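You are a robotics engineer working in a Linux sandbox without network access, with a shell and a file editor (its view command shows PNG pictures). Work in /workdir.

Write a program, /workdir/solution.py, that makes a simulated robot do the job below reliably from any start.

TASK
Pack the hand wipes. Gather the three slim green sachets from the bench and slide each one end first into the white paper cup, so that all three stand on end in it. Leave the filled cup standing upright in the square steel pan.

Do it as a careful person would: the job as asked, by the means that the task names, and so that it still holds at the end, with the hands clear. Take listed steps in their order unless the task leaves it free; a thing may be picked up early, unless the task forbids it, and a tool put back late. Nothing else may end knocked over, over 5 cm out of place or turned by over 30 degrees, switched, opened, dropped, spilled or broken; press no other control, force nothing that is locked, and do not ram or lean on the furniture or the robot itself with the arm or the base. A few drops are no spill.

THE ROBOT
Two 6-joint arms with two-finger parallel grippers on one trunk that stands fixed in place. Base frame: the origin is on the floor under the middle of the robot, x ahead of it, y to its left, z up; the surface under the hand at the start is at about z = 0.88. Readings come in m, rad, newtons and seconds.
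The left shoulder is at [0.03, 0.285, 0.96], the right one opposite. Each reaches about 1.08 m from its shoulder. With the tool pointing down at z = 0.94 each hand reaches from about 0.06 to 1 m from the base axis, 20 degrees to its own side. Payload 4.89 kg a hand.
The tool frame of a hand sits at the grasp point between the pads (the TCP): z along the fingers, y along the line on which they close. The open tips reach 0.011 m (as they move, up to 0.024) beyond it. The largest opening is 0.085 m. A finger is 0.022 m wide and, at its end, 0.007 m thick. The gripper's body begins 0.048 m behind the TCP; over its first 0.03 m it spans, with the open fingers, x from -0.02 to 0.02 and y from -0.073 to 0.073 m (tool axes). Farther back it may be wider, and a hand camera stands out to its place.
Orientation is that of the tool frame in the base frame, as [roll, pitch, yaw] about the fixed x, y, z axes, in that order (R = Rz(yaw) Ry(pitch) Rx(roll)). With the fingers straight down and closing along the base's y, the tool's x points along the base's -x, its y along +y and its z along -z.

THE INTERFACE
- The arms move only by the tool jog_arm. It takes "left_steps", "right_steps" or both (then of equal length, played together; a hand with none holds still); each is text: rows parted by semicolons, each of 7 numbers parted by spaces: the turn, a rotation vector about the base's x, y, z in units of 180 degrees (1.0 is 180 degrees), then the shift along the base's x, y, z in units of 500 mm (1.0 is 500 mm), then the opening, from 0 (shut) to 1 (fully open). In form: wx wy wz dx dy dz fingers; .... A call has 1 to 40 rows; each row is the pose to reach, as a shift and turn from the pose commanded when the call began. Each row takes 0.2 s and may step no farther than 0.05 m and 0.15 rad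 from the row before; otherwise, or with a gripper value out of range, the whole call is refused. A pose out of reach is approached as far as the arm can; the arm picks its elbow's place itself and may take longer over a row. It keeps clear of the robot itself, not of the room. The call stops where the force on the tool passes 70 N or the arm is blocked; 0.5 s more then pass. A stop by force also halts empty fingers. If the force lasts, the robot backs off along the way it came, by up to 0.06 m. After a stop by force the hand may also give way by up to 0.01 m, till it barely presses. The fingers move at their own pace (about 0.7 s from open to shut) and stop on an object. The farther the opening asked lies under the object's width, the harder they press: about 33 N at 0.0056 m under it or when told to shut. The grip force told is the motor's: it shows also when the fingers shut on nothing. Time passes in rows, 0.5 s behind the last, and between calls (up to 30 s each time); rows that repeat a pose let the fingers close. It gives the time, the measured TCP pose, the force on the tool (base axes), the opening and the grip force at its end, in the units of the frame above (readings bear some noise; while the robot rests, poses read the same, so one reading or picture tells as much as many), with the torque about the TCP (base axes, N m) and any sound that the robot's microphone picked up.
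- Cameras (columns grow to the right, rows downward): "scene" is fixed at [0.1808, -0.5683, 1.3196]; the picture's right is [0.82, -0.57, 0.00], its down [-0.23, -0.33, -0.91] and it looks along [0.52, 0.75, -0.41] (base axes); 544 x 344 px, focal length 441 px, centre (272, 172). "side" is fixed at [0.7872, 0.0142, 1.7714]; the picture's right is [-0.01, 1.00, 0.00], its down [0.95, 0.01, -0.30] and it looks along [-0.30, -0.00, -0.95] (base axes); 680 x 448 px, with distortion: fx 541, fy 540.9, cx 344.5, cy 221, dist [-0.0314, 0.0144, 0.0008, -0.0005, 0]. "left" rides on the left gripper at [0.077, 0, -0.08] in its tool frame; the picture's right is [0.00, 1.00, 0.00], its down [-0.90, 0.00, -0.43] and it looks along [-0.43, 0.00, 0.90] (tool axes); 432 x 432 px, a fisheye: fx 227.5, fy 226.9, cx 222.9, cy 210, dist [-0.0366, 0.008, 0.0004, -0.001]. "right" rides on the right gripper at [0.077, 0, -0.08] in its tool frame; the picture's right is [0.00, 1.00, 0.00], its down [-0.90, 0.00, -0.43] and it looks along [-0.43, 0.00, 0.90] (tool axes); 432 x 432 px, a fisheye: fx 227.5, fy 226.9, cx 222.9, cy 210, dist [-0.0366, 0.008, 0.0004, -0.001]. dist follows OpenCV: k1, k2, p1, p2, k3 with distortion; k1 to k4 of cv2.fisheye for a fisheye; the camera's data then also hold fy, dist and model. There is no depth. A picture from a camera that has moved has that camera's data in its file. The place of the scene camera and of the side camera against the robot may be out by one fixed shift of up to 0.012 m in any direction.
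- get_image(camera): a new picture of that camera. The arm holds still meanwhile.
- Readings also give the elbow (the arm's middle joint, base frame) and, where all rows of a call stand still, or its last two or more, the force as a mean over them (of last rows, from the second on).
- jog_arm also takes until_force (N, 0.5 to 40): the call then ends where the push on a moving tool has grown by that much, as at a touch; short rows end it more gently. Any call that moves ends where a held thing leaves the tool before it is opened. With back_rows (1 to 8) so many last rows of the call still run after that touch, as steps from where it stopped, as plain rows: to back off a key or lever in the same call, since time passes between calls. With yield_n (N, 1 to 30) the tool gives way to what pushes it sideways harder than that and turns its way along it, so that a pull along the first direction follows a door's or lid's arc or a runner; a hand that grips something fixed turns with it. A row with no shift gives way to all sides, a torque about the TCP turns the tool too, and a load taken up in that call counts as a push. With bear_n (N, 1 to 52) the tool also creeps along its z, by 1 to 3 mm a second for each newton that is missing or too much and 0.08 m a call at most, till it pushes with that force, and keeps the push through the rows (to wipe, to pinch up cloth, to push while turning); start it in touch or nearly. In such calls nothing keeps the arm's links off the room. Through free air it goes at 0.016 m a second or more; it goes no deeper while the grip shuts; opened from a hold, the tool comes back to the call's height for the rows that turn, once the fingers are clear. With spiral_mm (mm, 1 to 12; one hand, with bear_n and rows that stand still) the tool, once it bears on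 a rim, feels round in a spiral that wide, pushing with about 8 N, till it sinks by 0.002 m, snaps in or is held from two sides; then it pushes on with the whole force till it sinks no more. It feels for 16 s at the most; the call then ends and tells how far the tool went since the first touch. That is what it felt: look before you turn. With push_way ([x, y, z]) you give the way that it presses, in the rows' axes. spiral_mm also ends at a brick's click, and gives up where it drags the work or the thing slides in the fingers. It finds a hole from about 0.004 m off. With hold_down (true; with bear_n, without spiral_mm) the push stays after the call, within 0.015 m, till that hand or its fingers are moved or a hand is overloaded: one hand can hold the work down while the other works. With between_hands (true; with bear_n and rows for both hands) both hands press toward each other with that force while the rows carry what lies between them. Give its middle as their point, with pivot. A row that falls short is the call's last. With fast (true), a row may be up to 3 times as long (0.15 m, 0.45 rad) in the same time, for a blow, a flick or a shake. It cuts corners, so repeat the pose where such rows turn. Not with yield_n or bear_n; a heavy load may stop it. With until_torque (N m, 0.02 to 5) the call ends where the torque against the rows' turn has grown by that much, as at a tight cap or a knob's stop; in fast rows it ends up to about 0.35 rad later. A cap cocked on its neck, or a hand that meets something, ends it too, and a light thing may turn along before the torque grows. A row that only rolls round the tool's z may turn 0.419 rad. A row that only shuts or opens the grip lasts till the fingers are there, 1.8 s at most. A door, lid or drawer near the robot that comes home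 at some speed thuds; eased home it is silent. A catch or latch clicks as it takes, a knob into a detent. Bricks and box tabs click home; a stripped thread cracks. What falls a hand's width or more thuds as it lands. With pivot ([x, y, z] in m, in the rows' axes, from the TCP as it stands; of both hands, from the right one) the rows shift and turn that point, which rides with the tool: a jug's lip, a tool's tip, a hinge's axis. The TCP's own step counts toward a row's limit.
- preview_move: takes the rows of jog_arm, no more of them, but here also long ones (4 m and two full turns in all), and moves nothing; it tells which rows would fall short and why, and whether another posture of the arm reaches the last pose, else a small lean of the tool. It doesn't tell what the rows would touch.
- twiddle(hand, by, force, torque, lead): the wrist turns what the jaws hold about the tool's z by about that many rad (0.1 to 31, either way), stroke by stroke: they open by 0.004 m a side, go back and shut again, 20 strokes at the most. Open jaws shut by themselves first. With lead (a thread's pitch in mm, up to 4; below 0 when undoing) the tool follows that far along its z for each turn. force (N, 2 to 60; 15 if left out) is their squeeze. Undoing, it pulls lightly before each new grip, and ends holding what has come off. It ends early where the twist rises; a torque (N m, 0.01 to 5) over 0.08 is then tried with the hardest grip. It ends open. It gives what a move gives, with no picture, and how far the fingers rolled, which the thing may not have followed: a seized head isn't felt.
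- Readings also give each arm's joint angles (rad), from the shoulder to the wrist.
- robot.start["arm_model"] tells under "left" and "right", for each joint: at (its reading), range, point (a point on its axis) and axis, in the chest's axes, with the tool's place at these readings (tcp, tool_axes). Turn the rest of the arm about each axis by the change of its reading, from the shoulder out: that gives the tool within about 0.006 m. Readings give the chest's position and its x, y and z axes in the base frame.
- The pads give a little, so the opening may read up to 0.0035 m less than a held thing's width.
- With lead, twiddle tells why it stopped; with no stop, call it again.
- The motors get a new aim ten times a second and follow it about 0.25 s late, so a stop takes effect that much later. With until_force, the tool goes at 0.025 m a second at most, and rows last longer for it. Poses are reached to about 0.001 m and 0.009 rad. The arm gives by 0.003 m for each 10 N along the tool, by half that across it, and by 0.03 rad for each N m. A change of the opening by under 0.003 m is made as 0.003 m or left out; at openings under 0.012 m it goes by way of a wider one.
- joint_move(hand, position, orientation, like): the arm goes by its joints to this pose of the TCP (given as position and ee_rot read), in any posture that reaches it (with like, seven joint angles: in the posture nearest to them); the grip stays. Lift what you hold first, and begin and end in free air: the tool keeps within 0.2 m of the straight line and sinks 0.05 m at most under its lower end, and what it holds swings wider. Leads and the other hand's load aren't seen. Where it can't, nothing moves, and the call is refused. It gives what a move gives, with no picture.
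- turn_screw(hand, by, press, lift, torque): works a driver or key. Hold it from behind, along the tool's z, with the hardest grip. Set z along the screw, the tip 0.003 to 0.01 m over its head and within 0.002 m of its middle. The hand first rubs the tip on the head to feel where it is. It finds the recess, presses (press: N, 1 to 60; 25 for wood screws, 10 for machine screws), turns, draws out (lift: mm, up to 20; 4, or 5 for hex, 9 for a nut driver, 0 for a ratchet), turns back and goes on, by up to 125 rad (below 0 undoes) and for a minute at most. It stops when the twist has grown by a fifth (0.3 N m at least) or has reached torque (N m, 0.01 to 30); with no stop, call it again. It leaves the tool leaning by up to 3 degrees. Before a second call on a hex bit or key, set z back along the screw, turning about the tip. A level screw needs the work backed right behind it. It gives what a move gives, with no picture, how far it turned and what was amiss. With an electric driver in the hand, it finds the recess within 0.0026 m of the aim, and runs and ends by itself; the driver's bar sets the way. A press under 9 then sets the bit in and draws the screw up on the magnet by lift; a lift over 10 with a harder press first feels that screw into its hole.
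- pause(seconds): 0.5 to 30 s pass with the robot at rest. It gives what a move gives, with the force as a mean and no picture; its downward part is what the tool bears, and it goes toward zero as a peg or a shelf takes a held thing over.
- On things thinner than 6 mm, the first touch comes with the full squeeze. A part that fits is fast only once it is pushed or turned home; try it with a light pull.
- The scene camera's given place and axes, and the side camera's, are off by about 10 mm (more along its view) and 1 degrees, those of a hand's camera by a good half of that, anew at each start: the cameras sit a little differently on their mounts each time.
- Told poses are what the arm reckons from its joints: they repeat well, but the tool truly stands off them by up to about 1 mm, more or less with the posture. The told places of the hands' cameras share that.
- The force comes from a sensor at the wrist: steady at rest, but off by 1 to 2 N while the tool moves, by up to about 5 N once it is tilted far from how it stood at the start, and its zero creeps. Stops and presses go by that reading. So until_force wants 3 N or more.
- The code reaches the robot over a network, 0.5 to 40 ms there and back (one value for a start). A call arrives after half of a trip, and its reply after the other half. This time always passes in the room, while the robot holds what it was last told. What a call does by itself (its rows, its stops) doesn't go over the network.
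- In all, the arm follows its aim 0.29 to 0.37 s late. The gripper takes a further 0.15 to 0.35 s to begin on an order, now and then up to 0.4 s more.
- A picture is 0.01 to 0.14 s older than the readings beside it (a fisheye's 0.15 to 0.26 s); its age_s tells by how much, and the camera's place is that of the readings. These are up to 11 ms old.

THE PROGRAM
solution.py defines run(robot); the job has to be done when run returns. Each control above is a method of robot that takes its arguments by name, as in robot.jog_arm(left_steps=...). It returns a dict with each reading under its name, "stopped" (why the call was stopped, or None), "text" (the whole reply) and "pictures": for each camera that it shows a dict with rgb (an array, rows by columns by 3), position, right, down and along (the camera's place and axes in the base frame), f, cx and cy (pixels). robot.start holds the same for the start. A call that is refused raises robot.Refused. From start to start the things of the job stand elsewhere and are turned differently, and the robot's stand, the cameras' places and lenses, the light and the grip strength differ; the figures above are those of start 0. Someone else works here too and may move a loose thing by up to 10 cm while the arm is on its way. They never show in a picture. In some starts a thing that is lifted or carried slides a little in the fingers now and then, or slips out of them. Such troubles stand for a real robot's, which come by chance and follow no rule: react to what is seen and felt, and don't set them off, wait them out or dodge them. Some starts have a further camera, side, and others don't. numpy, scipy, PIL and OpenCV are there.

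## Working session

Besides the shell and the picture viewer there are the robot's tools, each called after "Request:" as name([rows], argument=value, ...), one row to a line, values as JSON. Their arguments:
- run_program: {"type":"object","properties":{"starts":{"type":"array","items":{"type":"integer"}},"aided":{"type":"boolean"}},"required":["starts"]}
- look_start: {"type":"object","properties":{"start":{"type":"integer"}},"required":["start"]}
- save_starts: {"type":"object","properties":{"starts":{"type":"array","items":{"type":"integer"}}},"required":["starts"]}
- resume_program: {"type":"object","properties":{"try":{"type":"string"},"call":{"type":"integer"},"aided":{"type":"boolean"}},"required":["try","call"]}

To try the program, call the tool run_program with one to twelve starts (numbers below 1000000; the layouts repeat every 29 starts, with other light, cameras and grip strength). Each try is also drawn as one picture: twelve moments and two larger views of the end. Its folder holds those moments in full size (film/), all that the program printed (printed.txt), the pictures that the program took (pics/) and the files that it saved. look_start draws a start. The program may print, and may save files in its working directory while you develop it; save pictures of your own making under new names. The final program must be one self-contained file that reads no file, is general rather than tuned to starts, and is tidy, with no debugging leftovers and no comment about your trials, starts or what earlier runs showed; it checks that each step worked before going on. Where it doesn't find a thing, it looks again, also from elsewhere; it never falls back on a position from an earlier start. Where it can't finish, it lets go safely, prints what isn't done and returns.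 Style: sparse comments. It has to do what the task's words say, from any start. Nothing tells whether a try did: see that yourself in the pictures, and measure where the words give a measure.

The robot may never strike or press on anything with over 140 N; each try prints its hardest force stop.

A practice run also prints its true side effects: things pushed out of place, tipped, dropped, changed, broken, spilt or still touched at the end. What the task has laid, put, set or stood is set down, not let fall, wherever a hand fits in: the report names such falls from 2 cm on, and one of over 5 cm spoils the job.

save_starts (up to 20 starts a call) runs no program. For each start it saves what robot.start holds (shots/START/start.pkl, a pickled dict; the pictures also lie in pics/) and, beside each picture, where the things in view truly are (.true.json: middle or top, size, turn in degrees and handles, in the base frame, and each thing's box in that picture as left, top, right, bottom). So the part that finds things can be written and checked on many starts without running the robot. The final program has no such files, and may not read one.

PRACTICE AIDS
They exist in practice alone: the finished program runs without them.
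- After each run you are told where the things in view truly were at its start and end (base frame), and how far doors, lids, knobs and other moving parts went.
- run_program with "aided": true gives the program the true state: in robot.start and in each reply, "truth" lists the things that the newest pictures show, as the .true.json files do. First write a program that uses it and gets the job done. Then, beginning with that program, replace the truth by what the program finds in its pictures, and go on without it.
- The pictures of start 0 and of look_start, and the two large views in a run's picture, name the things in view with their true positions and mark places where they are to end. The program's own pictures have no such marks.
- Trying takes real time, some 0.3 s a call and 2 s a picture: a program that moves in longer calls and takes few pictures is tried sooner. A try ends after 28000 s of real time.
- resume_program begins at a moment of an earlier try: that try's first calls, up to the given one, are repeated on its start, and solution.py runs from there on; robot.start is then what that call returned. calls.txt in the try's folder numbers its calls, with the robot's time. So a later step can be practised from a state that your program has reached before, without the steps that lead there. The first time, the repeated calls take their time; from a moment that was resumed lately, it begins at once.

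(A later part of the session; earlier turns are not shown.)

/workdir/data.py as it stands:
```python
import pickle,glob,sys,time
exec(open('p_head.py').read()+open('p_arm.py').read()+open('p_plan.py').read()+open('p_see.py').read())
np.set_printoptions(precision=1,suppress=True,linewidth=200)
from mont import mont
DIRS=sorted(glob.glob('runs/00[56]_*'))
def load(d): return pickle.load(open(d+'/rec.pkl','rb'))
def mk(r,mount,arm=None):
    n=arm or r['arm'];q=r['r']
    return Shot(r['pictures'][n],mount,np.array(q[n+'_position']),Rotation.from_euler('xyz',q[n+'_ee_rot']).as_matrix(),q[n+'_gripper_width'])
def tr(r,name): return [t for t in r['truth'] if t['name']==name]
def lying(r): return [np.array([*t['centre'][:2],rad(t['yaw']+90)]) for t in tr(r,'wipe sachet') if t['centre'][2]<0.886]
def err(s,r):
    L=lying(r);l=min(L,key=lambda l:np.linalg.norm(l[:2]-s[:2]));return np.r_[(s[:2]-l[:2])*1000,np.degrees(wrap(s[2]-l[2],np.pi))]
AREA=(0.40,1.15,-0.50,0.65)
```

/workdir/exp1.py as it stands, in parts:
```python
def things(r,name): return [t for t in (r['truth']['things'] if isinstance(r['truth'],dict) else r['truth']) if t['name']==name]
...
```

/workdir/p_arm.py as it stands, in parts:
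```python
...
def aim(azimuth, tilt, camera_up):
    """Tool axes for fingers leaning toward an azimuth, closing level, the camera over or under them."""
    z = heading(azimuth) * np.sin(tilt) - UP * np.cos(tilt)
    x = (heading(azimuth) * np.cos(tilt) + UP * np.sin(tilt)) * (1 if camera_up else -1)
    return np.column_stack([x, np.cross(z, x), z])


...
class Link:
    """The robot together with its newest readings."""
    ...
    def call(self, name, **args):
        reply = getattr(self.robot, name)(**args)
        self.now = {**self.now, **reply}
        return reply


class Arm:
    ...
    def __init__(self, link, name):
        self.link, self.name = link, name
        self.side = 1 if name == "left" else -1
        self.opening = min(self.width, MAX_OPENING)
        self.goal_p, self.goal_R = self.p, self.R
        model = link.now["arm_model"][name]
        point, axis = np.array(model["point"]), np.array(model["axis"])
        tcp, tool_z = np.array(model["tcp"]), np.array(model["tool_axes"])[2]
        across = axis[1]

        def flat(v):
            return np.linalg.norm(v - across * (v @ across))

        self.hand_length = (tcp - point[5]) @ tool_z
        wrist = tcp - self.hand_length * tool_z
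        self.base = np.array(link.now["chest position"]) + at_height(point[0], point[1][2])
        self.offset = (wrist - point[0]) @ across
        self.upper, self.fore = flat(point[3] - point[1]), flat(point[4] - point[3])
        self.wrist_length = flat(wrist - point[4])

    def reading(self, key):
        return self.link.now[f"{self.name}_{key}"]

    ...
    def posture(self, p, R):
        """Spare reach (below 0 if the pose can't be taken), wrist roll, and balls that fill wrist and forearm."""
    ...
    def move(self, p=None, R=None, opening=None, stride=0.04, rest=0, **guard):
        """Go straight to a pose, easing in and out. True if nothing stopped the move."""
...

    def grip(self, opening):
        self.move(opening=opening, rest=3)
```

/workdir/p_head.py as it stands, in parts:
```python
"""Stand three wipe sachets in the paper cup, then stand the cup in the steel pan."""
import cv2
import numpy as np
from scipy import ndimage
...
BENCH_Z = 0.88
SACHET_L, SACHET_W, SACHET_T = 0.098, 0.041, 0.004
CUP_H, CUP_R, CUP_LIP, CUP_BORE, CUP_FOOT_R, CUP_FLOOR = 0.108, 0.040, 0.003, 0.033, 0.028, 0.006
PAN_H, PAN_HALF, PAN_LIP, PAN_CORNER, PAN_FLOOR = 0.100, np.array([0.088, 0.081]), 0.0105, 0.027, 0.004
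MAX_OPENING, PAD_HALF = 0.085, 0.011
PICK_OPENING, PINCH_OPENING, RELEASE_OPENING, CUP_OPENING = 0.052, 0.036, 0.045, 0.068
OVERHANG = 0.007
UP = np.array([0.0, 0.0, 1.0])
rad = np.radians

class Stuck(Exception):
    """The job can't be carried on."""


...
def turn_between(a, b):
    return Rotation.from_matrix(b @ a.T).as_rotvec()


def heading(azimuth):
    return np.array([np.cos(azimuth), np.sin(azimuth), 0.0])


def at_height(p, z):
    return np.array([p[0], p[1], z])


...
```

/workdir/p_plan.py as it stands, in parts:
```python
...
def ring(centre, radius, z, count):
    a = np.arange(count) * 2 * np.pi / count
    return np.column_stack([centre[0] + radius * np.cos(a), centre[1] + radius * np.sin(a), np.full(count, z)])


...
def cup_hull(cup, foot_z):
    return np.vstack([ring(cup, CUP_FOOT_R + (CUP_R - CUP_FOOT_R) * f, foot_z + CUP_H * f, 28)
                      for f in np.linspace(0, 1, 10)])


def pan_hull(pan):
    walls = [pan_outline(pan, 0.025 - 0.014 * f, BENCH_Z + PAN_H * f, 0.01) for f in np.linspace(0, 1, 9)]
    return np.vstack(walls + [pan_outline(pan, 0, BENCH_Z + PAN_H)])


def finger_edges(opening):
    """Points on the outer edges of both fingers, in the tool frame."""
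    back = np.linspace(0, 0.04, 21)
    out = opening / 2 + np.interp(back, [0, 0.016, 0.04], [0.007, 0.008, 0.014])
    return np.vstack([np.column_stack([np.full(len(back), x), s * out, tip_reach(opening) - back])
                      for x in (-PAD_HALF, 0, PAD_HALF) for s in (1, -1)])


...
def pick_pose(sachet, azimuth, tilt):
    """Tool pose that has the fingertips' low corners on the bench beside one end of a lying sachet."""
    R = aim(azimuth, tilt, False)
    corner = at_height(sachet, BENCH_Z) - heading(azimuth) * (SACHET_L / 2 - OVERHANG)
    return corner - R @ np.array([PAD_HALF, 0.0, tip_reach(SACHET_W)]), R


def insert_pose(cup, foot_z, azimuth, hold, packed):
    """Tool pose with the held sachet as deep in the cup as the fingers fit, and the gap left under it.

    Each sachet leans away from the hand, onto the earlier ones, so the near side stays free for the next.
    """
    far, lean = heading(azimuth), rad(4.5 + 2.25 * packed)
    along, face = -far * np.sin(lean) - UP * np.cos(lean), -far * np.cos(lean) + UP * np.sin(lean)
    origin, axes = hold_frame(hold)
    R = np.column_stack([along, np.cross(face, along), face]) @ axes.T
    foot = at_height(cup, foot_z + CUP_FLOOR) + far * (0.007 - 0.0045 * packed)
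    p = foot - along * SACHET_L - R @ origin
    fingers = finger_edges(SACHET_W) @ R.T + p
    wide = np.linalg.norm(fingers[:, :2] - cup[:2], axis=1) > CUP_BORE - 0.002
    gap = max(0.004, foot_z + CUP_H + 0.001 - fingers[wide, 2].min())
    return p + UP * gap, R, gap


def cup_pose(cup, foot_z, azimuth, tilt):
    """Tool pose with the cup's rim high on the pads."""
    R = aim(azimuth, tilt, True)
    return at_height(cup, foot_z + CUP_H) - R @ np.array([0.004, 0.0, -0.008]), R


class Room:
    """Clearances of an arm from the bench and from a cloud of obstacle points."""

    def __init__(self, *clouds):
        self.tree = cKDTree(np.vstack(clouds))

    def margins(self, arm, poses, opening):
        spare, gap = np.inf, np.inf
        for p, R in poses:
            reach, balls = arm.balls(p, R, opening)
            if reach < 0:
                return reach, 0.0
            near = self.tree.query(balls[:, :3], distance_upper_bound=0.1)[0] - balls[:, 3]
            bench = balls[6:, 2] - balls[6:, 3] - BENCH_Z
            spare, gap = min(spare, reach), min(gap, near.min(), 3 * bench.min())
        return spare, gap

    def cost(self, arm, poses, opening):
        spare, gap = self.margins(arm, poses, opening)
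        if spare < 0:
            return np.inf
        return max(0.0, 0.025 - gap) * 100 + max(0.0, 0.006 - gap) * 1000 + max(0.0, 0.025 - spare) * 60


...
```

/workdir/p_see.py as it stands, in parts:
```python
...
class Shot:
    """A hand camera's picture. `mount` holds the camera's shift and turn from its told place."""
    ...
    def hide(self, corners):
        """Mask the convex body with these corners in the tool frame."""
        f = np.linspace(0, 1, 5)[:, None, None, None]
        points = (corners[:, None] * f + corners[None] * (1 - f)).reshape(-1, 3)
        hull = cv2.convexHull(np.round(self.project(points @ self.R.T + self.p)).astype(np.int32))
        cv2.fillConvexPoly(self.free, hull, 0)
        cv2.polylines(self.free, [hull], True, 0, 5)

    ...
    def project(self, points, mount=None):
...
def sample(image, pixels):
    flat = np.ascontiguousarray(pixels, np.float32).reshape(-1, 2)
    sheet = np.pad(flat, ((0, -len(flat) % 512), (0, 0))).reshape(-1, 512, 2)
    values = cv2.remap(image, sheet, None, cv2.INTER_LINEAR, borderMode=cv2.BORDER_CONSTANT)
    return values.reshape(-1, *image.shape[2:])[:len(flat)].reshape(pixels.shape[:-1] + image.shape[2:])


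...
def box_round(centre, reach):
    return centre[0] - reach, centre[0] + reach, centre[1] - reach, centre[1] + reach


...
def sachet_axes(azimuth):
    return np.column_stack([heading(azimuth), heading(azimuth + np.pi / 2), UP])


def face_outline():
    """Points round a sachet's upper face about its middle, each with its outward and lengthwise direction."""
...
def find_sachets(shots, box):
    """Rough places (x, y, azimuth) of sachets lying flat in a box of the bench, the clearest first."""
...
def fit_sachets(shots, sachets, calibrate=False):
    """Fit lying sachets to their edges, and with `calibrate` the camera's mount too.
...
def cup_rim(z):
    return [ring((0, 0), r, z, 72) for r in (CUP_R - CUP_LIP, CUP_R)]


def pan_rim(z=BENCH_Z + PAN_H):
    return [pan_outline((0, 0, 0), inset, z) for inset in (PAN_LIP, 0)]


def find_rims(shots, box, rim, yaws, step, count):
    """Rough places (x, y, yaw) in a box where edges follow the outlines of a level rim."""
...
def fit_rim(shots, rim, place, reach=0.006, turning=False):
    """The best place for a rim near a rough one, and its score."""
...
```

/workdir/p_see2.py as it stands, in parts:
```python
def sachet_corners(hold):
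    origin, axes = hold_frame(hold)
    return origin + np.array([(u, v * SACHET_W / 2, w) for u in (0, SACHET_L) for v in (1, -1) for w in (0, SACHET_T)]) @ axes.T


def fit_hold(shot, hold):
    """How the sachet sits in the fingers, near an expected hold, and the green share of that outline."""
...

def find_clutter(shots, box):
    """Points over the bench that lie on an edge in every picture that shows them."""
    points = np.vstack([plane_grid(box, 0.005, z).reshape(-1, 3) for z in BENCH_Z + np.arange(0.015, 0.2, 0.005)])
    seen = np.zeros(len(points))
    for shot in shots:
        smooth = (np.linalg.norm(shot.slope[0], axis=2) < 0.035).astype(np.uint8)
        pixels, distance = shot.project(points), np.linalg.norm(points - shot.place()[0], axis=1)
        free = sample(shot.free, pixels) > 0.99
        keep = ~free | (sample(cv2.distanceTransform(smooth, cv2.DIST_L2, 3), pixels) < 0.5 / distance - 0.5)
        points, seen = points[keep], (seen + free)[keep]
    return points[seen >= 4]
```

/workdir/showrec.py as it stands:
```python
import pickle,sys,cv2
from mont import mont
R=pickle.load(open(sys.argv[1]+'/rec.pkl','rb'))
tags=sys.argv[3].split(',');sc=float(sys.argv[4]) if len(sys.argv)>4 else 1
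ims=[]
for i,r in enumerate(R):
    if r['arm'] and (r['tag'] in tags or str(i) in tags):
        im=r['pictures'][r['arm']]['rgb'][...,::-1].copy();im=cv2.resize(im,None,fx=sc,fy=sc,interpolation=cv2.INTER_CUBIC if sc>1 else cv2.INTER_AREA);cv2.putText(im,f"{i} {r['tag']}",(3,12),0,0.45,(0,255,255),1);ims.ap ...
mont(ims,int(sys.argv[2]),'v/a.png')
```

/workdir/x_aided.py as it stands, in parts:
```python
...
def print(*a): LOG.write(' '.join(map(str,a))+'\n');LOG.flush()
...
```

View /workdir/v/a.png

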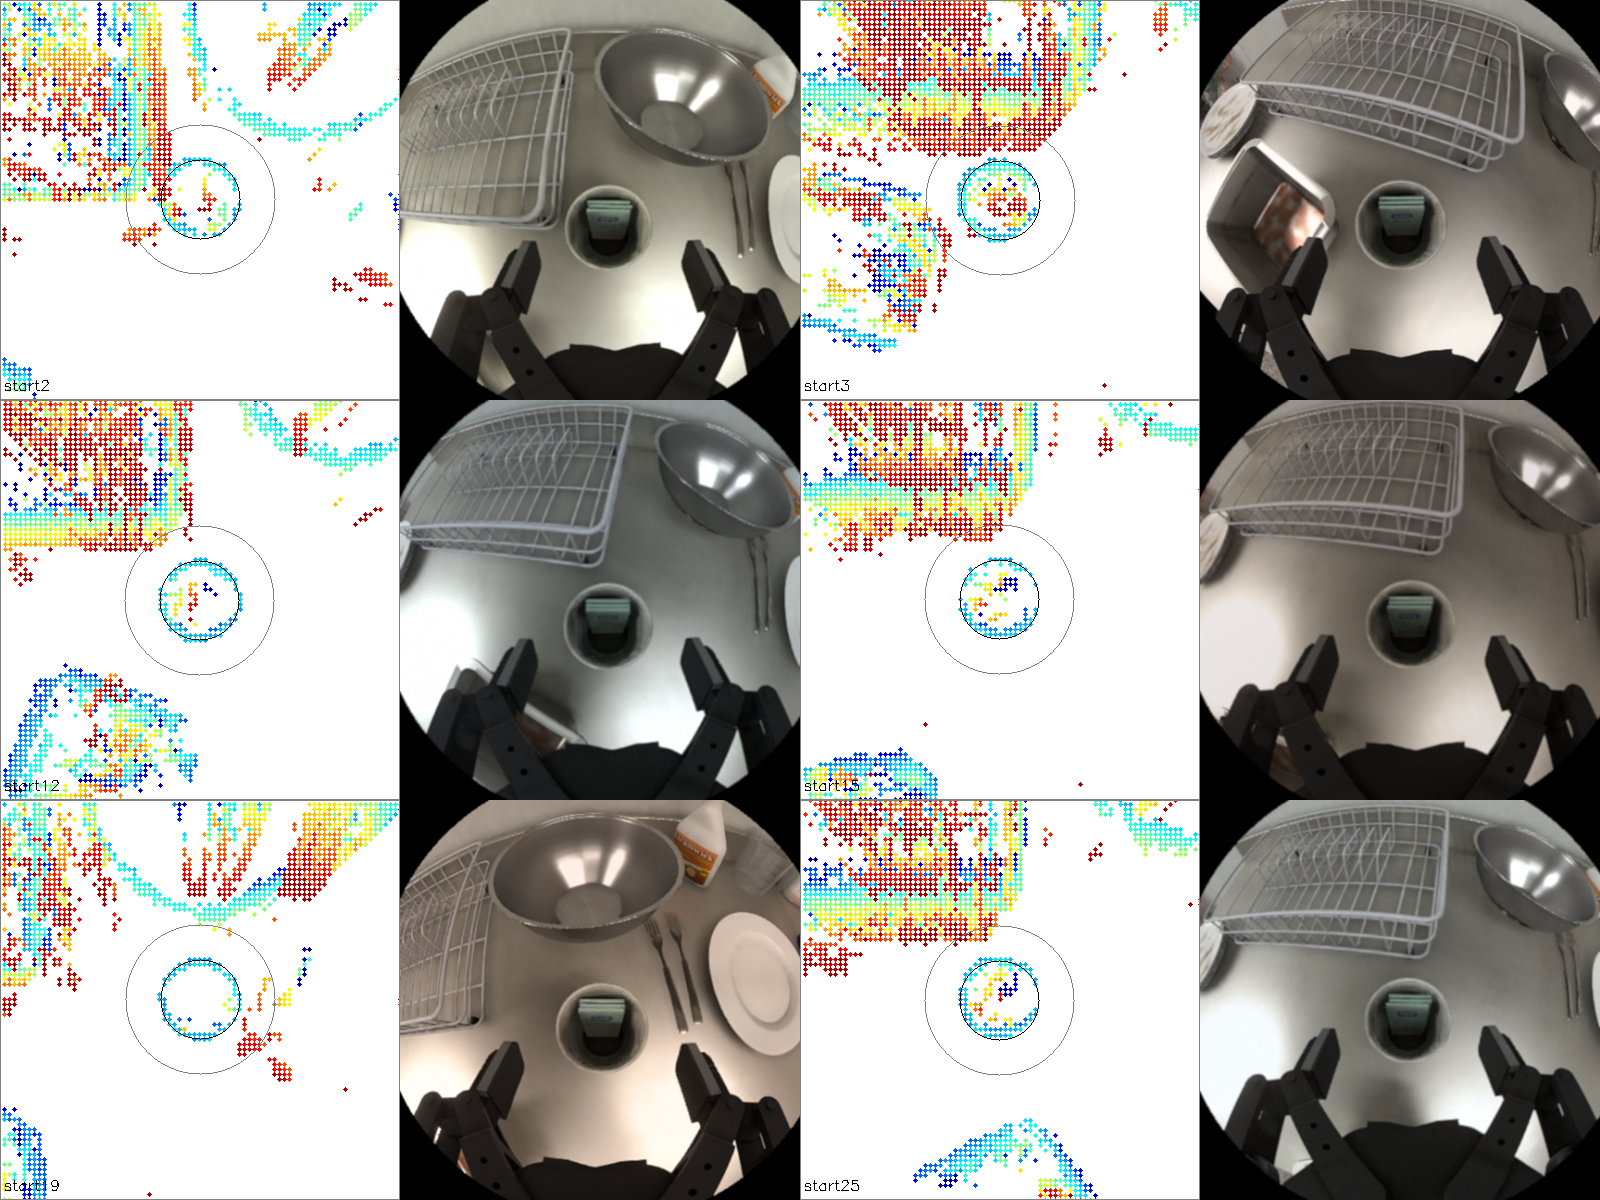

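```bash
cd /workdir && cat > t7.py <<'EOF'
exec(open('data.py').read());exec(open('p_see2.py').read())
import json
# start pictures: are the sachets found?
bad=0
for n in range(40):
    st=pickle.load(open(f'shots/{n}/start.pkl','rb'))
    V=[Shot(st['pictures'][a],np.zeros(6),np.array(st[a+'_position']),Rotation.from_euler('xyz',st[a+'_ee_rot']).as_matrix(),0.085) for a in('left','right')]
    S=find_sachets(V,AREA)
    print(n,len(S),np.round(np.mean(S,0)[:2]*1000) if S else None,end=' | ')
print()
M=pickle.load(open('mounts.pkl','rb'))
for d in DIRS:
    R=load(d);mount=M[d].copy();out={}
    for r in R:
        if r['arm']!='left' or not tr(r,'paper cup'): continue
        if r['tag'] in('in','over','cupgrip','cupup','panover','cupset','final'):
            v=mk(r,mount);t=tr(r,'paper cup')[0]
            if r['tag'] in('in','over'): v.hide(sachet_corners((rad(42),OVERHANG,0)))
            z=t['centre'][2]+0.054
            c,s=fit_rim([v],cup_rim(z),(*t['centre'][:2],0));out.setdefault(r['tag'],[]).append(s)
            if r['tag'] in('panover','final'):
                t=tr(r,'steel food pan')[0]
                if r['tag']=='panover': v.hide((cup_hull(c,z-CUP_H)[::9]-v.p)@v.R)
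                c,s=fit_rim([v],pan_rim(),(*t['centre'][:2],rad(t['yaw'])),turning=True);out.setdefault('P'+r['tag'],[]).append(s)
    print(d[9:],*['%s %.2f'%(k,min(x)) for k,x in out.items()])
EOF
timeout 300 python3 t7.py; python3 showrec.py runs/006_start4 4 cuphover,cuplow,cupgrip,cupup,panover,cupset,final 0.8
```

```text
0 3 [ 596. -125.] | 1 3 [579. -80.] | 2 3 [695. -83.] | 3 3 [646. -35.] | 4 3 [642. -30.] | 5 3 [ 592. -133.] | 6 3 [632. -77.] | 7 3 [632. -85.] | 8 3 [ 637. -134.] | 9 3 [637. -29.] | 10 3 [591. -27.] | 11 3 [648. -77.] | 12 3 [595. -33.] | 13 3 [632. -31.] | 14 3 [694. -32.] | 15 3 [629. -81.] | 16 3 [632. -84.] | 17 3 [583. -90.] | 18 3 [651. -34.] | 19 3 [ 639. -136.] | 20 3 [646. -77.] | 21 3 [630. -81.] | 22 3 [641. -79.] | 23 3 [ 641. -126.] | 24 3 [ 625. -140.] | 25 3 [646. -85.] | 26 3 [ 647. -120.] | 27 3 [628. -77.] | 28 3 [692. -82.] | 29 3 [ 598. -131.] | 30 3 [604. -89.] | 31 3 [692. -84.] | 32 3 [637. -23.] | 33 3 [625. -32.] | 34 3 [ 586. -133.] | 35 3 [649. -82.] | 36 3 [628. -89.] | 37 3 [ 646. -118.] | 38 3 [645. -35.] | 39 3 [589. -32.] | 
start0 over 0.62 in 0.73 cupgrip 0.70 cupup 0.72 panover 0.71 Ppanover 0.59 cupset 0.66 final 0.78 Pfinal 0.58
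start2 over 0.58 in 0.74 cupgrip 0.62 cupup 0.65 panover 0.61 Ppanover 0.42 cupset 0.74 final 0.82 Pfinal 0.50
start1 over 0.57 in 0.70 cupgrip 0.65 cupup 0.64 panover 0.58 Ppanover 0.65 cupset 0.61 final 0.81 Pfinal 0.50
start10 over 0.62 in 0.71 cupgrip 0.67 cupup 0.66 panover 0.55 Ppanover 0.52 cupset 0.62 final 0.81 Pfinal 0.61
start12 over 0.58 in 0.73 cupgrip 0.66 cupup 0.66 panover 0.71 Ppanover 0.62 cupset 0.72 final 0.80 Pfinal 0.62
start15 over 0.59 in 0.74 cupgrip 0.68 cupup 0.67 panover 0.68 Ppanover 0.64 cupset 0.79 final 0.82 Pfinal 0.59
start17 over 0.59 in 0.74 cupgrip 0.70 cupup 0.72 panover 0.75 Ppanover 0.62 cupset 0.65 final 0.81 Pfinal 0.63
start19 over 0.60 in 0.69
start21 over 0.59 in 0.77 cupgrip 0.65 cupup 0.63 panover 0.62 Ppanover 0.67 cupset 0.67 final 0.85 Pfinal 0.78
start25 over 0.56 in 0.72 cupgrip 0.67 cupup 0.64 panover 0.69 Ppanover 0.55 cupset 0.68 final 0.80 Pfinal 0.72
start3 over 0.58 in 0.74 cupgrip 0.61 cupup 0.63 panover 0.70 Ppanover 0.60 cupset 0.70 final 0.83 Pfinal 0.62
start4 over 0.59 in 0.76 cupgrip 0.68 cupup 0.55 panover 0.58 Ppanover 0.67 cupset 0.59 final 0.86 Pfinal 0.69
start5 over 0.60 in 0.73 cupgrip 0.74 cupup 0.75 panover 0.67 Ppanover 0.64 cupset 0.69 final 0.84 Pfinal 0.66
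start7 over 0.63 in 0.76 cupgrip 0.75 cupup 0.72 panover 0.66 Ppanover 0.58 cupset 0.70 final 0.77 Pfinal 0.65
```

View /workdir/v/a.png

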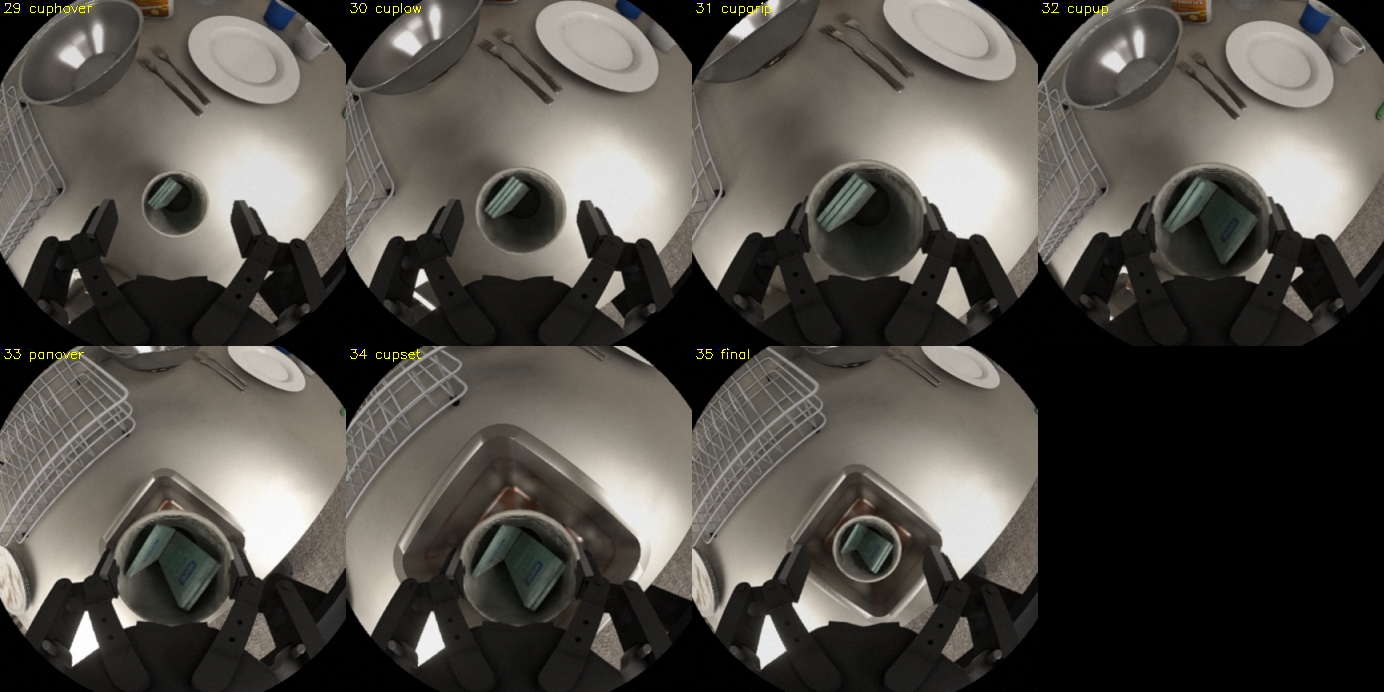

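```bash
cd /workdir && python3 - <<'EOF'
s=open('p_head.py').read()
s=s.replace('''class Stuck(Exception):
    """The job can't be carried on."""
''','''class Setback(Exception):
    """A step didn't work, or a thing isn't where it was."""
''')
s=s.replace('OVERHANG = 0.007\n','OVERHANG, TRAVEL_Z = 0.007, 1.10\nAREA = (0.40, 1.15, -0.55, 0.65)\n')
open('p_head.py','w').write(s)

s=open('p_arm.py').read()
s=s.replace('''        self.goal_p, self.goal_R = self.p, self.R
        model''','''        self.goal_p, self.goal_R = self.p, self.R
        self.mount = np.zeros(6)
        model''')
s=s.replace('''    def grip(self, opening):
        self.move(opening=opening, rest=3)
''','''    def go(self, *args, **how):
        if not self.move(*args, **how):
            raise Setback(f"the {self.name} arm was stopped: {self.link.now['stopped'] or 'it fell short'}")

    def rise(self, z):
        if self.goal_p[2] < z - 0.002:
            self.go(at_height(self.goal_p, z), stride=0.025)

    def feel(self, p, R=None, force=4, stride=0.005):
        """Go slowly toward a pose until something is touched. Gives the way that was left."""
        self.move(p, R, stride=stride, until_force=force)
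        return np.linalg.norm(self.p - p)

    def grip(self, opening):
        self.move(opening=opening, rest=3)

    def look(self, reply=None):
        reply = reply or self.link.call("get_image", camera=self.name)
        return Shot(reply["pictures"][self.name], self.mount, self.p, self.R, self.width)

    def look_from(self, camera, azimuth, tilt, camera_up):
        """Take a picture from a place, turned as near to an azimuth as the arm allows."""
        for extra in rad([0, -15, 15, -30, 30, -45, 45]):
            R = aim(azimuth + extra, tilt, camera_up)
            p = camera - R @ CAMERA_AT
            if self.posture(p, R)[0] > 0:
                self.rise(min(p[2], TRAVEL_Z))
                self.go(p, R, MAX_OPENING, rest=2)
                return [self.look()]
        return []
''')
open('p_arm.py','w').write(s)
s=open('p_head.py').read()
s=s.replace('MAX_OPENING, PAD_HALF = 0.085, 0.011','MAX_OPENING, PAD_HALF, CAMERA_AT = 0.085, 0.011, np.array([0.077, 0.0, -0.08])')
open('p_head.py','w').write(s)

s=open('p_plan.py').read()
i=s.index('class Room:')
s=s[:i]+'''class Room:
    """What an arm has to keep clear of: the bench, known things, and less certain clutter points."""

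    def __init__(self, things, clutter):
        self.things, self.clutter = cKDTree(np.vstack(things)), cKDTree(clutter)

    def cost(self, arm, poses, opening):
        spare, gap, crowd = np.inf, np.inf, 0
        for p, R in poses:
            reach, balls = arm.balls(p, R, opening)
            if reach < 0:
                return np.inf
            near = self.things.query(balls[:, :3], distance_upper_bound=0.1)[0] - balls[:, 3]
            bench = balls[6:, 2] - balls[6:, 3] - BENCH_Z
            spare, gap = min(spare, reach), min(gap, near.min(), 3 * bench.min())
            crowd = max(crowd, self.clutter.query_ball_point(balls[:, :3], balls[:, 3] + 0.008, return_length=True).sum())
        return (max(0.0, 0.025 - gap) * 100 + max(0.0, 0.006 - gap) * 1000 + max(0.0, 0.025 - spare) * 60
                + 0.4 * np.sqrt(crowd))


def line(p, R, way, count=6):
    return [(p + way * f, R) for f in np.linspace(0, 1, count)]
'''
s=s.replace('''def finger_edges(opening):''','''def sachet_hull(sachet):
    return face_outline()[0] @ sachet_axes(sachet[2]).T + at_height(sachet, BENCH_Z)


def finger_edges(opening):''')
open('p_plan.py','w').write(s)

s=open('p_see2.py').read()
s=s.replace("np.arange(0.015, 0.2, 0.005)","np.arange(0.03, 0.14, 0.005)")
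s=s.replace('''def find_clutter''','''def best_rim(shots, rim, box, last=None):
    """The best place in a box for the cup's or the pan's rim, and its score."""
    square = len(rim[0]) != len(cup_rim(0)[0])
    yaws, step = (rad(np.arange(0, 180, 6)), 0.003) if square else ([0.0], 0.002)
    rough = find_rims(shots, box, rim, yaws, step, 3) + ([] if last is None else [last])
    return max((fit_rim(shots, rim, place, turning=square) for place in rough), key=lambda fit: fit[1])


def green_inside(shot, cup, rim_z):
    """The green share of the cup's mouth."""
    disc = np.vstack([ring(cup, r, rim_z, int(2500 * r)) for r in np.arange(0.002, CUP_BORE, 0.002)])
    pixels = shot.project(disc)
    return np.mean((sample(shot.tint, pixels) > 0.08) * sample(shot.free, pixels))


def find_clutter''')
open('p_see2.py','w').write(s)
EOF
cat > p_job.py <<'EOF'


# ---------------------------------------------------------------- the job

# Camera places (ahead of and outward from the sachets, height), each with the tool's azimuth, tilt and camera side.
VIEWS = [((-0.02, 0.40, 1.27), 0, 10, False), ((-0.10, 0.12, 1.22), 0, 20, False),
         ((-0.04, -0.03, 1.16), -30, 15, False), ((0.03, -0.02, 1.22), -50, 15, True),
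         ((0.15, 0.12, 1.30), -40, 30, True), ((0.15, 0.32, 1.28), -20, 25, True)]
RIM_FOUND = 0.38


class Job:
    def __init__(self, robot):
        self.link = Link(robot)
        self.arms = [Arm(self.link, name) for name in ("left", "right")]
        self.arm = None
        self.sachets, self.cup, self.pan = [], None, None
        self.middle = (self.arms[0].p + self.arms[1].p) / 2 + heading(0) * 0.1
        self.shots, self.clutter = [], np.zeros((0, 3))
        self.packed, self.lean, self.taken_at, self.blocked = 0, None, None, []
        self.stowed = False

    def use(self, arm):
        """Work with this arm, the other one out of the way."""
        for other in self.arms:
            if other is not arm and other.goal_p[1] * other.side < 0.5:
                other.rise(1.16)
                other.go([0.40, 0.52 * other.side, 1.2], aim(0, 0, False))
        self.arm = arm

    # ------------------------------------------------------------ finding things

    def survey(self, arm, middle):
        self.use(arm)
        arm.rise(1.18)
        shots = []
        for (ahead, out, z), azimuth, tilt, camera_up in VIEWS:
            camera = np.array([middle[0] + ahead, middle[1] + out * arm.side, z])
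            shots += arm.look_from(camera, rad(azimuth) * arm.side, rad(tilt), camera_up)
        return shots

    def calibrate(self):
        """Find the sachets and, from them, how each hand's camera sits on its mount."""
        rough = find_sachets([arm.look(self.link.robot.start) for arm in self.arms], AREA)
        if rough:
            self.middle = at_height(np.median(rough, axis=0), 0)
        for arm in reversed(self.arms):
            for shift in (0, 0.25, -0.25):
                shots = self.survey(arm, self.middle + heading(np.pi / 2) * shift)
                rough = find_sachets(shots, AREA)[:3]
                if rough:
                    fit_sachets(shots, rough, calibrate=True)
                    break
        return shots

    def read_bench(self, shots):
        """Take the places of things from pictures. True if all that is expected was seen."""
        rough = find_sachets(shots, AREA)
        places, shares = fit_sachets(shots, rough) if rough else ([], [])
        self.sachets = [place for place, share in zip(places, shares) if share > 0.4][:3]
        seen = len(self.sachets) >= 3 - self.packed
        for name, rim in (("cup", cup_rim(BENCH_Z + CUP_H)), ("pan", pan_rim())):
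            last = getattr(self, name)
            place, score = best_rim(shots, rim, AREA if last is None else box_round(last, 0.13), last)
            if score > RIM_FOUND:
                setattr(self, name, place)
            seen &= score > RIM_FOUND
        return seen

    def take_stock(self, shots):
        """Bring the places of things up to date, from more and more viewpoints until all are seen."""
        if not shots and self.cup is not None and self.pan is not None:
            places = np.array(self.sachets + [self.cup, self.pan])
            camera = np.array([min(places[:, 0].min(), self.middle[0]) - 0.02,
                               (places[:, 1].min() + places[:, 1].max()) / 2, 1.28])
            shots = self.arm.look_from(camera, rad(-25) * self.arm.side, rad(25), True)
        if not (shots and self.read_bench(shots)):
            searches = [(arm, self.middle + heading(0) * ahead) for ahead in (0, 0.15) for arm in self.arms]
            for arm, middle in searches:
                shots = self.survey(arm, middle)
                if self.read_bench(shots):
                    break
            else:
                if self.cup is None or self.pan is None:
                    raise Setback("the cup or the pan can't be seen")
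                shots = self.survey(self.arms[0], self.middle)
                self.read_bench(shots)
        self.note(shots)
        points = find_clutter(self.shots, box_round(self.cup, 0.16))
        apart = np.linalg.norm(points[:, :2] - self.cup[:2], axis=1) > CUP_R + 0.008
        apart &= np.linalg.norm(points[:, :2] - self.pan[:2], axis=1) > PAN_HALF.max() + 0.02
        self.clutter = points[apart]

    def note(self, shots):
        if self.arm is self.arms[0]:
            self.shots += shots

    def sight_cup(self, shot, reach=0.0):
        """Check the cup's place in a picture, searching so far round it."""
        rim = cup_rim(BENCH_Z + CUP_H)
        place, score = best_rim([shot], rim, box_round(self.cup, reach), self.cup) if reach else fit_rim([shot], rim, self.cup)
        if score < RIM_FOUND:
            raise Setback("the cup isn't where it was")
        shift, self.cup = np.linalg.norm(place[:2] - self.cup[:2]), place
        self.note([shot])
        return shift

    # ------------------------------------------------------------ planning

    def plan_insert(self, arm, hold):
        room = Room([pan_hull(self.pan)], self.clutter)
        azimuths = rad(np.arange(-90, 91, 10)) if self.lean is None else self.lean + rad(np.arange(-32, 33, 8))
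        options = []
        for azimuth in azimuths:
            p, R, _ = insert_pose(self.cup, azimuth, hold, self.packed)
            cost = (room.cost(arm, line(p, R, UP * 0.11, 4), SACHET_W) + 0.3 * abs(azimuth)
                    + 0.5 * max(0, abs(arm.posture(p, R)[1]) - 2.75))
            options.append((cost + (0 if self.lean is None else 15 * (azimuth - self.lean) ** 2), azimuth))
        return min(options)

    def plan_pick(self):
        options = []
        for arm, tilt in product(self.arms, rad([40, 34, 28])):
            insertion = self.plan_insert(arm, (tilt, OVERHANG, 0))[0] + 3 * (rad(40) - tilt) + 0.6 * (arm.side < 0)
            for sachet in self.sachets:
                others = [sachet_hull(other) for other in self.sachets if other is not sachet]
                room = Room([pan_hull(self.pan), cup_hull(self.cup, BENCH_Z)] + others, self.clutter)
                for azimuth, back in product(sachet[2] + np.array([0, np.pi]), (0, 0.05)):
                    p, R = pick_pose(sachet, azimuth, tilt)
                    way = UP * 0.11 - heading(azimuth) * back
                    cost = insertion + room.cost(arm, line(p, R, way), PICK_OPENING) + 4 * back + self.shunned(p, R)
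                    options.append((cost, arm, np.array([*sachet[:2], azimuth]), tilt, way))
        return cheapest(options, "a sachet")

    def plan_stow(self):
        room, options = Room([pan_hull(self.pan)], self.clutter), []
        for arm, tilt in product(self.arms, rad([20, 30, 40, 50])):
            ends = []
            for azimuth in rad(np.arange(-80, 81, 10)):
                p, R = cup_pose(self.pan, BENCH_Z + PAN_FLOOR, azimuth, tilt)
                ends.append((0.3 * room.cost(arm, line(p, R, UP * 0.12, 2), MAX_OPENING), azimuth, arm.posture(p, R)[1]))
            for azimuth in rad(np.arange(-80, 81, 10)):
                p, R = cup_pose(self.cup, BENCH_Z, azimuth, tilt)
                cost = (room.cost(arm, line(p, R, UP * 0.125, 4), MAX_OPENING) + abs(tilt - rad(30))
                        + 0.6 * (arm.side < 0) + 0.3 * abs(azimuth) + self.shunned(p, R))
                roll = arm.posture(p, R)[1]
                options += [(cost + more + 0.3 * abs(end - azimuth), arm, azimuth, end, tilt)
                            for more, end, end_roll in ends if abs(end_roll - roll) < 1.5]
        return cheapest(options, "the cup")

    def shunned(self, p, R):
        """A cost for poses like those at which a grasp failed."""
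        return sum(3.0 for q, S in self.blocked
                   if np.linalg.norm(p - q) < 0.02 and np.linalg.norm(turn_between(R, S)) < 0.4)

    # ------------------------------------------------------------ the steps

    def pick(self):
        """Pinch one end of a sachet by its edges and lift it."""
        arm, sachet, tilt, way = self.plan_pick()
        self.use(arm)
        p, R = pick_pose(sachet, sachet[2], tilt)
        arm.rise(TRAVEL_Z)
        arm.go(at_height(p + way, TRAVEL_Z), R, PICK_OPENING)
        arm.go(p + way, rest=2)
        (sachet,), (share,) = fit_sachets([arm.look()], [sachet])
        if share < 0.7:
            raise Setback("the sachet isn't where it was")
        p, R = pick_pose(sachet, sachet[2], tilt)
        self.blocked.append((p, R))
        arm.go(p + way, R)
        if arm.feel(p + way / 4, force=5) > 0.005:
            raise Setback("something is in the way to the sachet")
        (again,), (share,) = fit_sachets([arm.look()], [sachet])
        if share < 0.6 or np.linalg.norm(again[:2] - sachet[:2]) > 0.005:
            self.blocked.pop()
            raise Setback("the sachet isn't where it was")
        if arm.feel(p + UP * 0.006) > 0.004:
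            raise Setback("something is in the way to the sachet")
        if arm.feel(p - UP * 0.007, force=3, stride=0.002) < 0.001:
            arm.move(p)
        arm.grip(PINCH_OPENING)
        self.taken_at = p, R, way
        self.check_grip(SACHET_W, 0.003, "the sachet")
        self.blocked.pop()
        arm.go(p + way / 4, stride=0.015)
        arm.go(p + way)
        self.check_grip(SACHET_W, 0.003, "the sachet")
        return np.array([tilt, OVERHANG, 0])

    def check_grip(self, width, leeway, thing):
        if abs(self.arm.width - width) > leeway:
            self.taken_at = None
            raise Setback(f"{thing} isn't in the fingers")

    def watch_sachet(self, hold):
        """A picture with the held sachet masked, and how that sits in the fingers now."""
        self.check_grip(SACHET_W, 0.003, "the sachet")
        shot = self.arm.look()
        hold, green = fit_hold(shot, hold)
        if green < 0.5:
            raise Setback("the sachet doesn't sit right in the fingers")
        shot.hide(sachet_corners(hold))
        return shot, hold

    def insert(self, hold):
        """Slide the held sachet end first into the cup and let it go."""
        arm = self.arm
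        arm.rise(1.06)
        for _ in range(3):
            cost, azimuth = self.plan_insert(arm, hold)
            if cost > COST_LIMIT:
                raise Setback("this hand can't reach into the cup")
            p, R, gap = insert_pose(self.cup, azimuth, hold, self.packed)
            arm.go(p + UP * (CUP_H - CUP_FLOOR - gap + 0.02) - heading(azimuth) * 0.085, R, rest=2)
            shot, hold = self.watch_sachet(hold)
            if self.sight_cup(shot, 0.13) < 0.015:
                break
        p, R, gap = insert_pose(self.cup, azimuth, hold, self.packed)
        lift = UP * (CUP_H - CUP_FLOOR - gap + 0.02)
        arm.go(p + lift, R, rest=2)
        shot = arm.look()
        shot.hide(sachet_corners(hold))
        self.sight_cup(shot)
        p, R, _ = insert_pose(self.cup, azimuth, hold, self.packed)
        arm.go(p + lift, R)
        short = arm.feel(p)
        self.check_grip(SACHET_W, 0.003, "the sachet")
        if short > 0.006:
            raise Setback("the sachet doesn't slide into the cup")
        arm.grip(RELEASE_OPENING)
        self.taken_at = None
        arm.go(p + UP * 0.05, stride=0.02)
        arm.go(p + UP * 0.06 - heading(azimuth) * 0.02, opening=MAX_OPENING, rest=4)
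        shot = arm.look()
        self.packed, self.lean = self.packed + 1, azimuth
        self.sight_cup(shot)
        if green_inside(shot, self.cup, BENCH_Z + CUP_H) < 0.03:
            self.packed = 0
            raise Setback("no sachet is seen in the cup")

    def grasp_cup(self):
        arm, azimuth, end, tilt = self.plan_stow()
        self.use(arm)
        arm.rise(TRAVEL_Z)
        for height, reach in ((0.11, 0.13), (0.045, 0.0)):
            p, R = cup_pose(self.cup, BENCH_Z, azimuth, tilt)
            arm.go(p + UP * height, R, MAX_OPENING, rest=2)
            if self.sight_cup(arm.look(), reach) > 0.015:
                raise Setback("the cup isn't where it was")
        p, R = cup_pose(self.cup, BENCH_Z, azimuth, tilt)
        self.blocked.append((p, R))
        arm.go(p + UP * 0.045)
        if arm.feel(p) > 0.005:
            raise Setback("something is in the way to the cup")
        arm.grip(CUP_OPENING)
        self.taken_at = p, R, UP * 0.125
        self.check_grip(0.074, 0.005, "the cup")
        self.blocked.pop()
        arm.go(p + UP * 0.125, stride=0.02)
        return end, tilt

    def set_cup_down(self, azimuth, tilt):
        arm, floor = self.arm, BENCH_Z + PAN_FLOOR
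        for short, reach in ((0.09, 0.13), (0.0, 0.01)):
            p, R = cup_pose(self.pan, floor, azimuth, tilt)
            if arm.posture(p, R)[0] < 0:
                raise Setback("this hand can't reach the pan")
            arm.go(p + UP * 0.121 - heading(azimuth) * short, R, stride=0.025, rest=2)
            self.check_grip(0.074, 0.005, "the cup")
            shot = arm.look()
            shot.hide((cup_hull(self.pan - heading(azimuth) * short, floor + 0.121)[::9] - shot.p) @ shot.R)
            place, score = best_rim([shot], pan_rim(), box_round(self.pan, reach), self.pan)
            if score < 0.3:
                raise Setback("the pan isn't where it was")
            if short:
                self.pan = place
        short = arm.feel(p + UP * 0.02)
        if short < 0.004:
            short = arm.feel(p - UP * 0.01, force=3, stride=0.003) - 0.01
        else:
            short += 0.02
        if not -0.008 < short < 0.02:
            raise Setback("the cup doesn't come to stand on the pan's floor")
        arm.grip(MAX_OPENING)
        self.taken_at = None
        arm.go(p + UP * 0.1, stride=0.02, rest=2)
        shot = arm.look()
        place, score = fit_rim([shot], cup_rim(floor + CUP_H), self.pan, 0.012)
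        self.stowed = score > RIM_FOUND and green_inside(shot, place, floor + CUP_H) > 0.03
        arm.go(p + UP * 0.17 - heading(azimuth) * 0.08)

    def let_go(self):
        """Put what is held back where it was taken, open the hand and lift it clear."""
        arm = self.arm
        if self.taken_at and arm.width > arm.opening + 0.001:
            p, R, way = self.taken_at
            arm.move(at_height(arm.goal_p, max(arm.goal_p[2], TRAVEL_Z + 0.01)), stride=0.02)
            arm.move(at_height(p + way, arm.goal_p[2]), R, stride=0.025)
            arm.move(p + way, stride=0.02)
            arm.feel(p - UP * 0.002, force=3)
        self.taken_at = None
        if arm.opening < PICK_OPENING or arm.opening == CUP_OPENING:
            arm.grip(MAX_OPENING if arm.opening == CUP_OPENING else PICK_OPENING)
        arm.move(at_height(arm.goal_p, max(arm.goal_p[2], TRAVEL_Z)), stride=0.02)

    def work(self):
        shots = self.calibrate()
        for _ in range(12):
            try:
                self.take_stock(shots)
                if self.sachets:
                    self.insert(self.pick())
                else:
                    self.set_cup_down(*self.grasp_cup())
                    return
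            except Setback as setback:
                print(f"Looking again: {setback}.")
                self.let_go()
            shots = []


def cheapest(options, thing):
    cost, *choice = min(options, key=lambda option: option[0], default=(np.inf,))
    if cost > COST_LIMIT:
        raise Setback(f"there is no room to take {thing}")
    return choice


def run(robot):
    job = Job(robot)
    try:
        job.work()
    except (Setback, robot.Refused) as trouble:
        print(f"Stopped: {trouble}.")
        with suppress(robot.Refused):
            job.let_go()
    if job.packed < 3:
        print(f"Not done: only {job.packed} of the 3 sachets were put in the cup.")
    if not job.stowed:
        print("Not done: the filled cup wasn't seen standing in the pan.")
EOF
python3 - <<'EOF'
s=open('/workdir/p_head.py').read()
s=s.replace('import cv2\n','from contextlib import suppress\nfrom itertools import product\n\nimport cv2\n')
s=s.replace('OVERHANG, TRAVEL_Z = 0.007, 1.10','OVERHANG, TRAVEL_Z, COST_LIMIT = 0.007, 1.10, 20')
open('/workdir/p_head.py','w').write(s)
s=open('/workdir/p_plan.py').read()
s=s.replace('def insert_pose(cup, foot_z, azimuth','def insert_pose(cup, azimuth').replace('at_height(cup, foot_z + CUP_FLOOR)','at_height(cup, BENCH_Z + CUP_FLOOR)').replace('max(0.004, foot_z + CUP_H','max(0.004, BENCH_Z + CUP_H')
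open('/workdir/p_plan.py','w').write(s)
EOF
cat > x_dev.py <<'EOF'


# ---- dev logging
import pickle as _pk, sys as _sys, traceback as _tb
np.set_printoptions(precision=4,suppress=True,linewidth=200)
_LOG=open('log.txt','w');_REC=[];_J=[]
def _log(*a): _LOG.write('%6.1f '%(_J[0].link.now['t'] if _J else 0)+' '.join(map(str,a))+'\n');_LOG.flush()
_print=print
def print(*a): _log('PRINT',*a);_print(*a)
def _wrap(owner,name,fmt):
    f=owner[name] if isinstance(owner,dict) else getattr(owner,name)
    def g(*a,**k):
        r=f(*a,**k)
        try: _log(name,fmt(r,*a,**k))
        except Exception as e: _log(name,'fmt',e)
        return r
    if isinstance(owner,dict): owner[name]=g
    else: setattr(owner,name,g)
_G=globals()
_wrap(_G,'fit_sachets',lambda r,sh,*a,**k:(np.array(r[0]).round(4).tolist(),r[1].round(2),len(sh),sh[0].mount if k else ''))
_wrap(_G,'best_rim',lambda r,sh,rim,*a:('pan' if len(rim[0])!=72 else 'cup',r[0],round(r[1],2),len(sh)))
_wrap(_G,'fit_hold',lambda r,*a:(round(np.degrees(r[0][0]),1),r[0][1:],round(r[1],2)))
_wrap(_G,'green_inside',lambda r,*a:round(r,3))
_wrap(_G,'cheapest',lambda r,o,t:(t,round(min(x[0] for x in o),2),r[0].name,r[1:]))
_wrap(Arm,'feel',lambda r,a,*b,**k:(round(r,4),a.reading('ft_force'),a.link.now['stopped']))
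_wrap(Arm,'grip',lambda r,a,o:(o,a.width,a.reading('finger_force')))
_wrap(Job,'sight_cup',lambda r,j,*a:(round(r,4),j.cup))
_look=Arm.look
def _lk(a,reply=None):
    s=_look(a,reply);tag=_sys._getframe(1).f_code.co_name
    if tag=='look_from': tag=_sys._getframe(2).f_code.co_name
    _REC.append(dict(tag=tag,arm=a.name,pictures={a.name:s.picture},mount=a.mount.copy(),truth=a.link.now.get('truth'),r={k:v for k,v in a.link.now.items() if k not in('pictures','truth','arm_model','text')}))
    _log('look',len(_REC)-1,tag,a.name);return s
Arm.look=_lk
_init=Job.__init__
def _in(j,r): _init(j,r);_J.append(j)
Job.__init__=_in
_run=run
def run(robot):
    try: _run(robot)
    except Exception: print(_tb.format_exc())
    finally: _pk.dump(_REC,open('rec.pkl','wb'))
EOF
cat > build.sh <<'EOF'
cd /workdir; cat p_head.py p_arm.py p_plan.py p_see.py p_see2.py p_job.py > final.py
if [ "$1" = final ]; then cp final.py solution.py; else cat final.py x_dev.py > solution.py; fi
python3 -m py_compile solution.py && python3 -m pyflakes final.py 2>/dev/null; wc -l solution.py
EOF
sh build.sh; df -h /workdir | tail -1; du -sh runs
```

```text
1052 solution.py
/dev/vda        252G  2.1G   80G   3% /
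522M	runs
```

Request:
run_program(starts=[100,118])

```text
start 100: the program ran to its end; ended at 312 s after 125 calls; force stops 0; side effects: none; picture: runs/007_start100/film.png
truly, at the start (base frame, m): wipe sachet middle [0.631, -0.12, 0.882], turned -90.0 degrees; wipes cup top [0.797, 0.156, 0.886], turned -80.0 degrees; wipe sachet middle [0.631, 0.06, 0.882], turned -90.0 degrees; wipe sachet middle [0.631, -0.03, 0.882], turned -90.0 degrees; paper cup middle [0.797, 0.156, 0.934], turned -80.0 degrees; steel pan top [0.722, 0.41, 0.884], turned 73.0 degrees; steel food pan middle [0.722, 0.41, 0.93], turned 73.0 degrees; top utensil cabinet drawer middle [0.788, 0.315, 0.749], slid to 0.0 (shut 0.0, open 0.475)
truly, at the end (base frame, m): wipe sachet middle [0.631, -0.12, 0.882], turned -90.0 degrees; wipes cup top [0.797, 0.156, 0.886], turned -80.0 degrees; wipe sachet middle [0.631, 0.06, 0.882], turned -90.0 degrees; wipe sachet middle [0.631, -0.03, 0.882], turned -90.0 degrees; paper cup middle [0.797, 0.156, 0.934], turned -80.0 degrees; steel pan top [0.722, 0.41, 0.884], turned 73.0 degrees; dish brush middle [0.665, -0.57, 0.9], turned -90.0 degrees; steel food pan middle [0.722, 0.41, 0.93], turned 73.0 degrees
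truly, parts that move: top utensil cabinet drawer slides from 0 (shut) to 475 (open) mm: 0 at the start, 0 to 0 on the way, 0 at the end; supplies cabinet drawer slides from 0 (shut) to 475 (open) mm: 0 at the start, 0 to 0 on the way, 0 at the end
Looking again: the sachet isn't where it was.
Looking again: the sachet isn't where it was.
Looking again: the sachet isn't where it was.
Looking again: the sachet isn't where it was.
Looking again: the sachet isn't where it was.
Looking again: the sachet isn't where it was.
Looking again: the sachet isn't where it was.
Looking again: the sachet isn't where it was.
Looking again: the sachet isn't where it was.
Looking again: the sachet isn't where it was.
Looking again: the sachet isn't where it was.
Looking again: the sachet isn't where it was.
Not done: only 0 of the 3 sachets were put in the cup.
Not done: the filled cup wasn't seen standing in the pan.

start 118: the program ran to its end; ended at 227 s after 126 calls; force stops 0; side effects: none; picture: runs/007_start118/film.png
truly, at the start (base frame, m): wipe sachet middle [0.681, -0.17, 0.882], turned -90.0 degrees; wipes cup top [0.99, 0.072, 0.886], turned -79.0 degrees; wipe sachet middle [0.681, 0.01, 0.882], turned -90.0 degrees; wipe sachet middle [0.681, -0.08, 0.882], turned -90.0 degrees; paper cup middle [0.99, 0.072, 0.934], turned -79.0 degrees; steel pan top [0.734, 0.295, 0.884], turned 24.0 degrees; steel food pan middle [0.734, 0.295, 0.93], turned 24.0 degrees
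truly, at the end (base frame, m): wipe sachet middle [0.991, 0.066, 0.934], turned 50.0 degrees; wipes cup top [0.989, 0.072, 0.886], turned -79.0 degrees; wipe sachet middle [0.999, 0.062, 0.934], turned 51.0 degrees; wipe sachet middle [0.995, 0.064, 0.934], turned 51.0 degrees; paper cup middle [0.989, 0.072, 0.934], turned -79.0 degrees; steel pan top [0.734, 0.295, 0.884], turned 24.0 degrees; steel food pan middle [0.734, 0.295, 0.93], turned 24.0 degrees
truly, parts that move: supplies cabinet drawer slides from 0 (shut) to 475 (open) mm: 0 at the start, 0 to 0 on the way, 0 at the end; top utensil cabinet drawer slides from 0 (shut) to 475 (open) mm: 0 at the start, 0 to 0 on the way, 0 at the end; second utensil cabinet drawer slides from 0 (shut) to 475 (open) mm: 0 at the start, 0 to 0 on the way, 0 at the end; spray bottle trigger turns from 0 (shut) to 20 (open) degrees: -0 at the start, -0 to -0 on the way, -0 at the end
Looking again: there is no room to take a sachet.
Looking again: there is no room to take the cup.
Looking again: there is no room to take a sachet.
Looking again: there is no room to take a sachet.
Looking again: there is no room to take a sachet.
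Looking again: there is no room to take a sachet.
Looking again: there is no room to take a sachet.
Looking again: there is no room to take a sachet.
Looking again: there is no room to take a sachet.
Not done: the filled cup wasn't seen standing in the pan.
```

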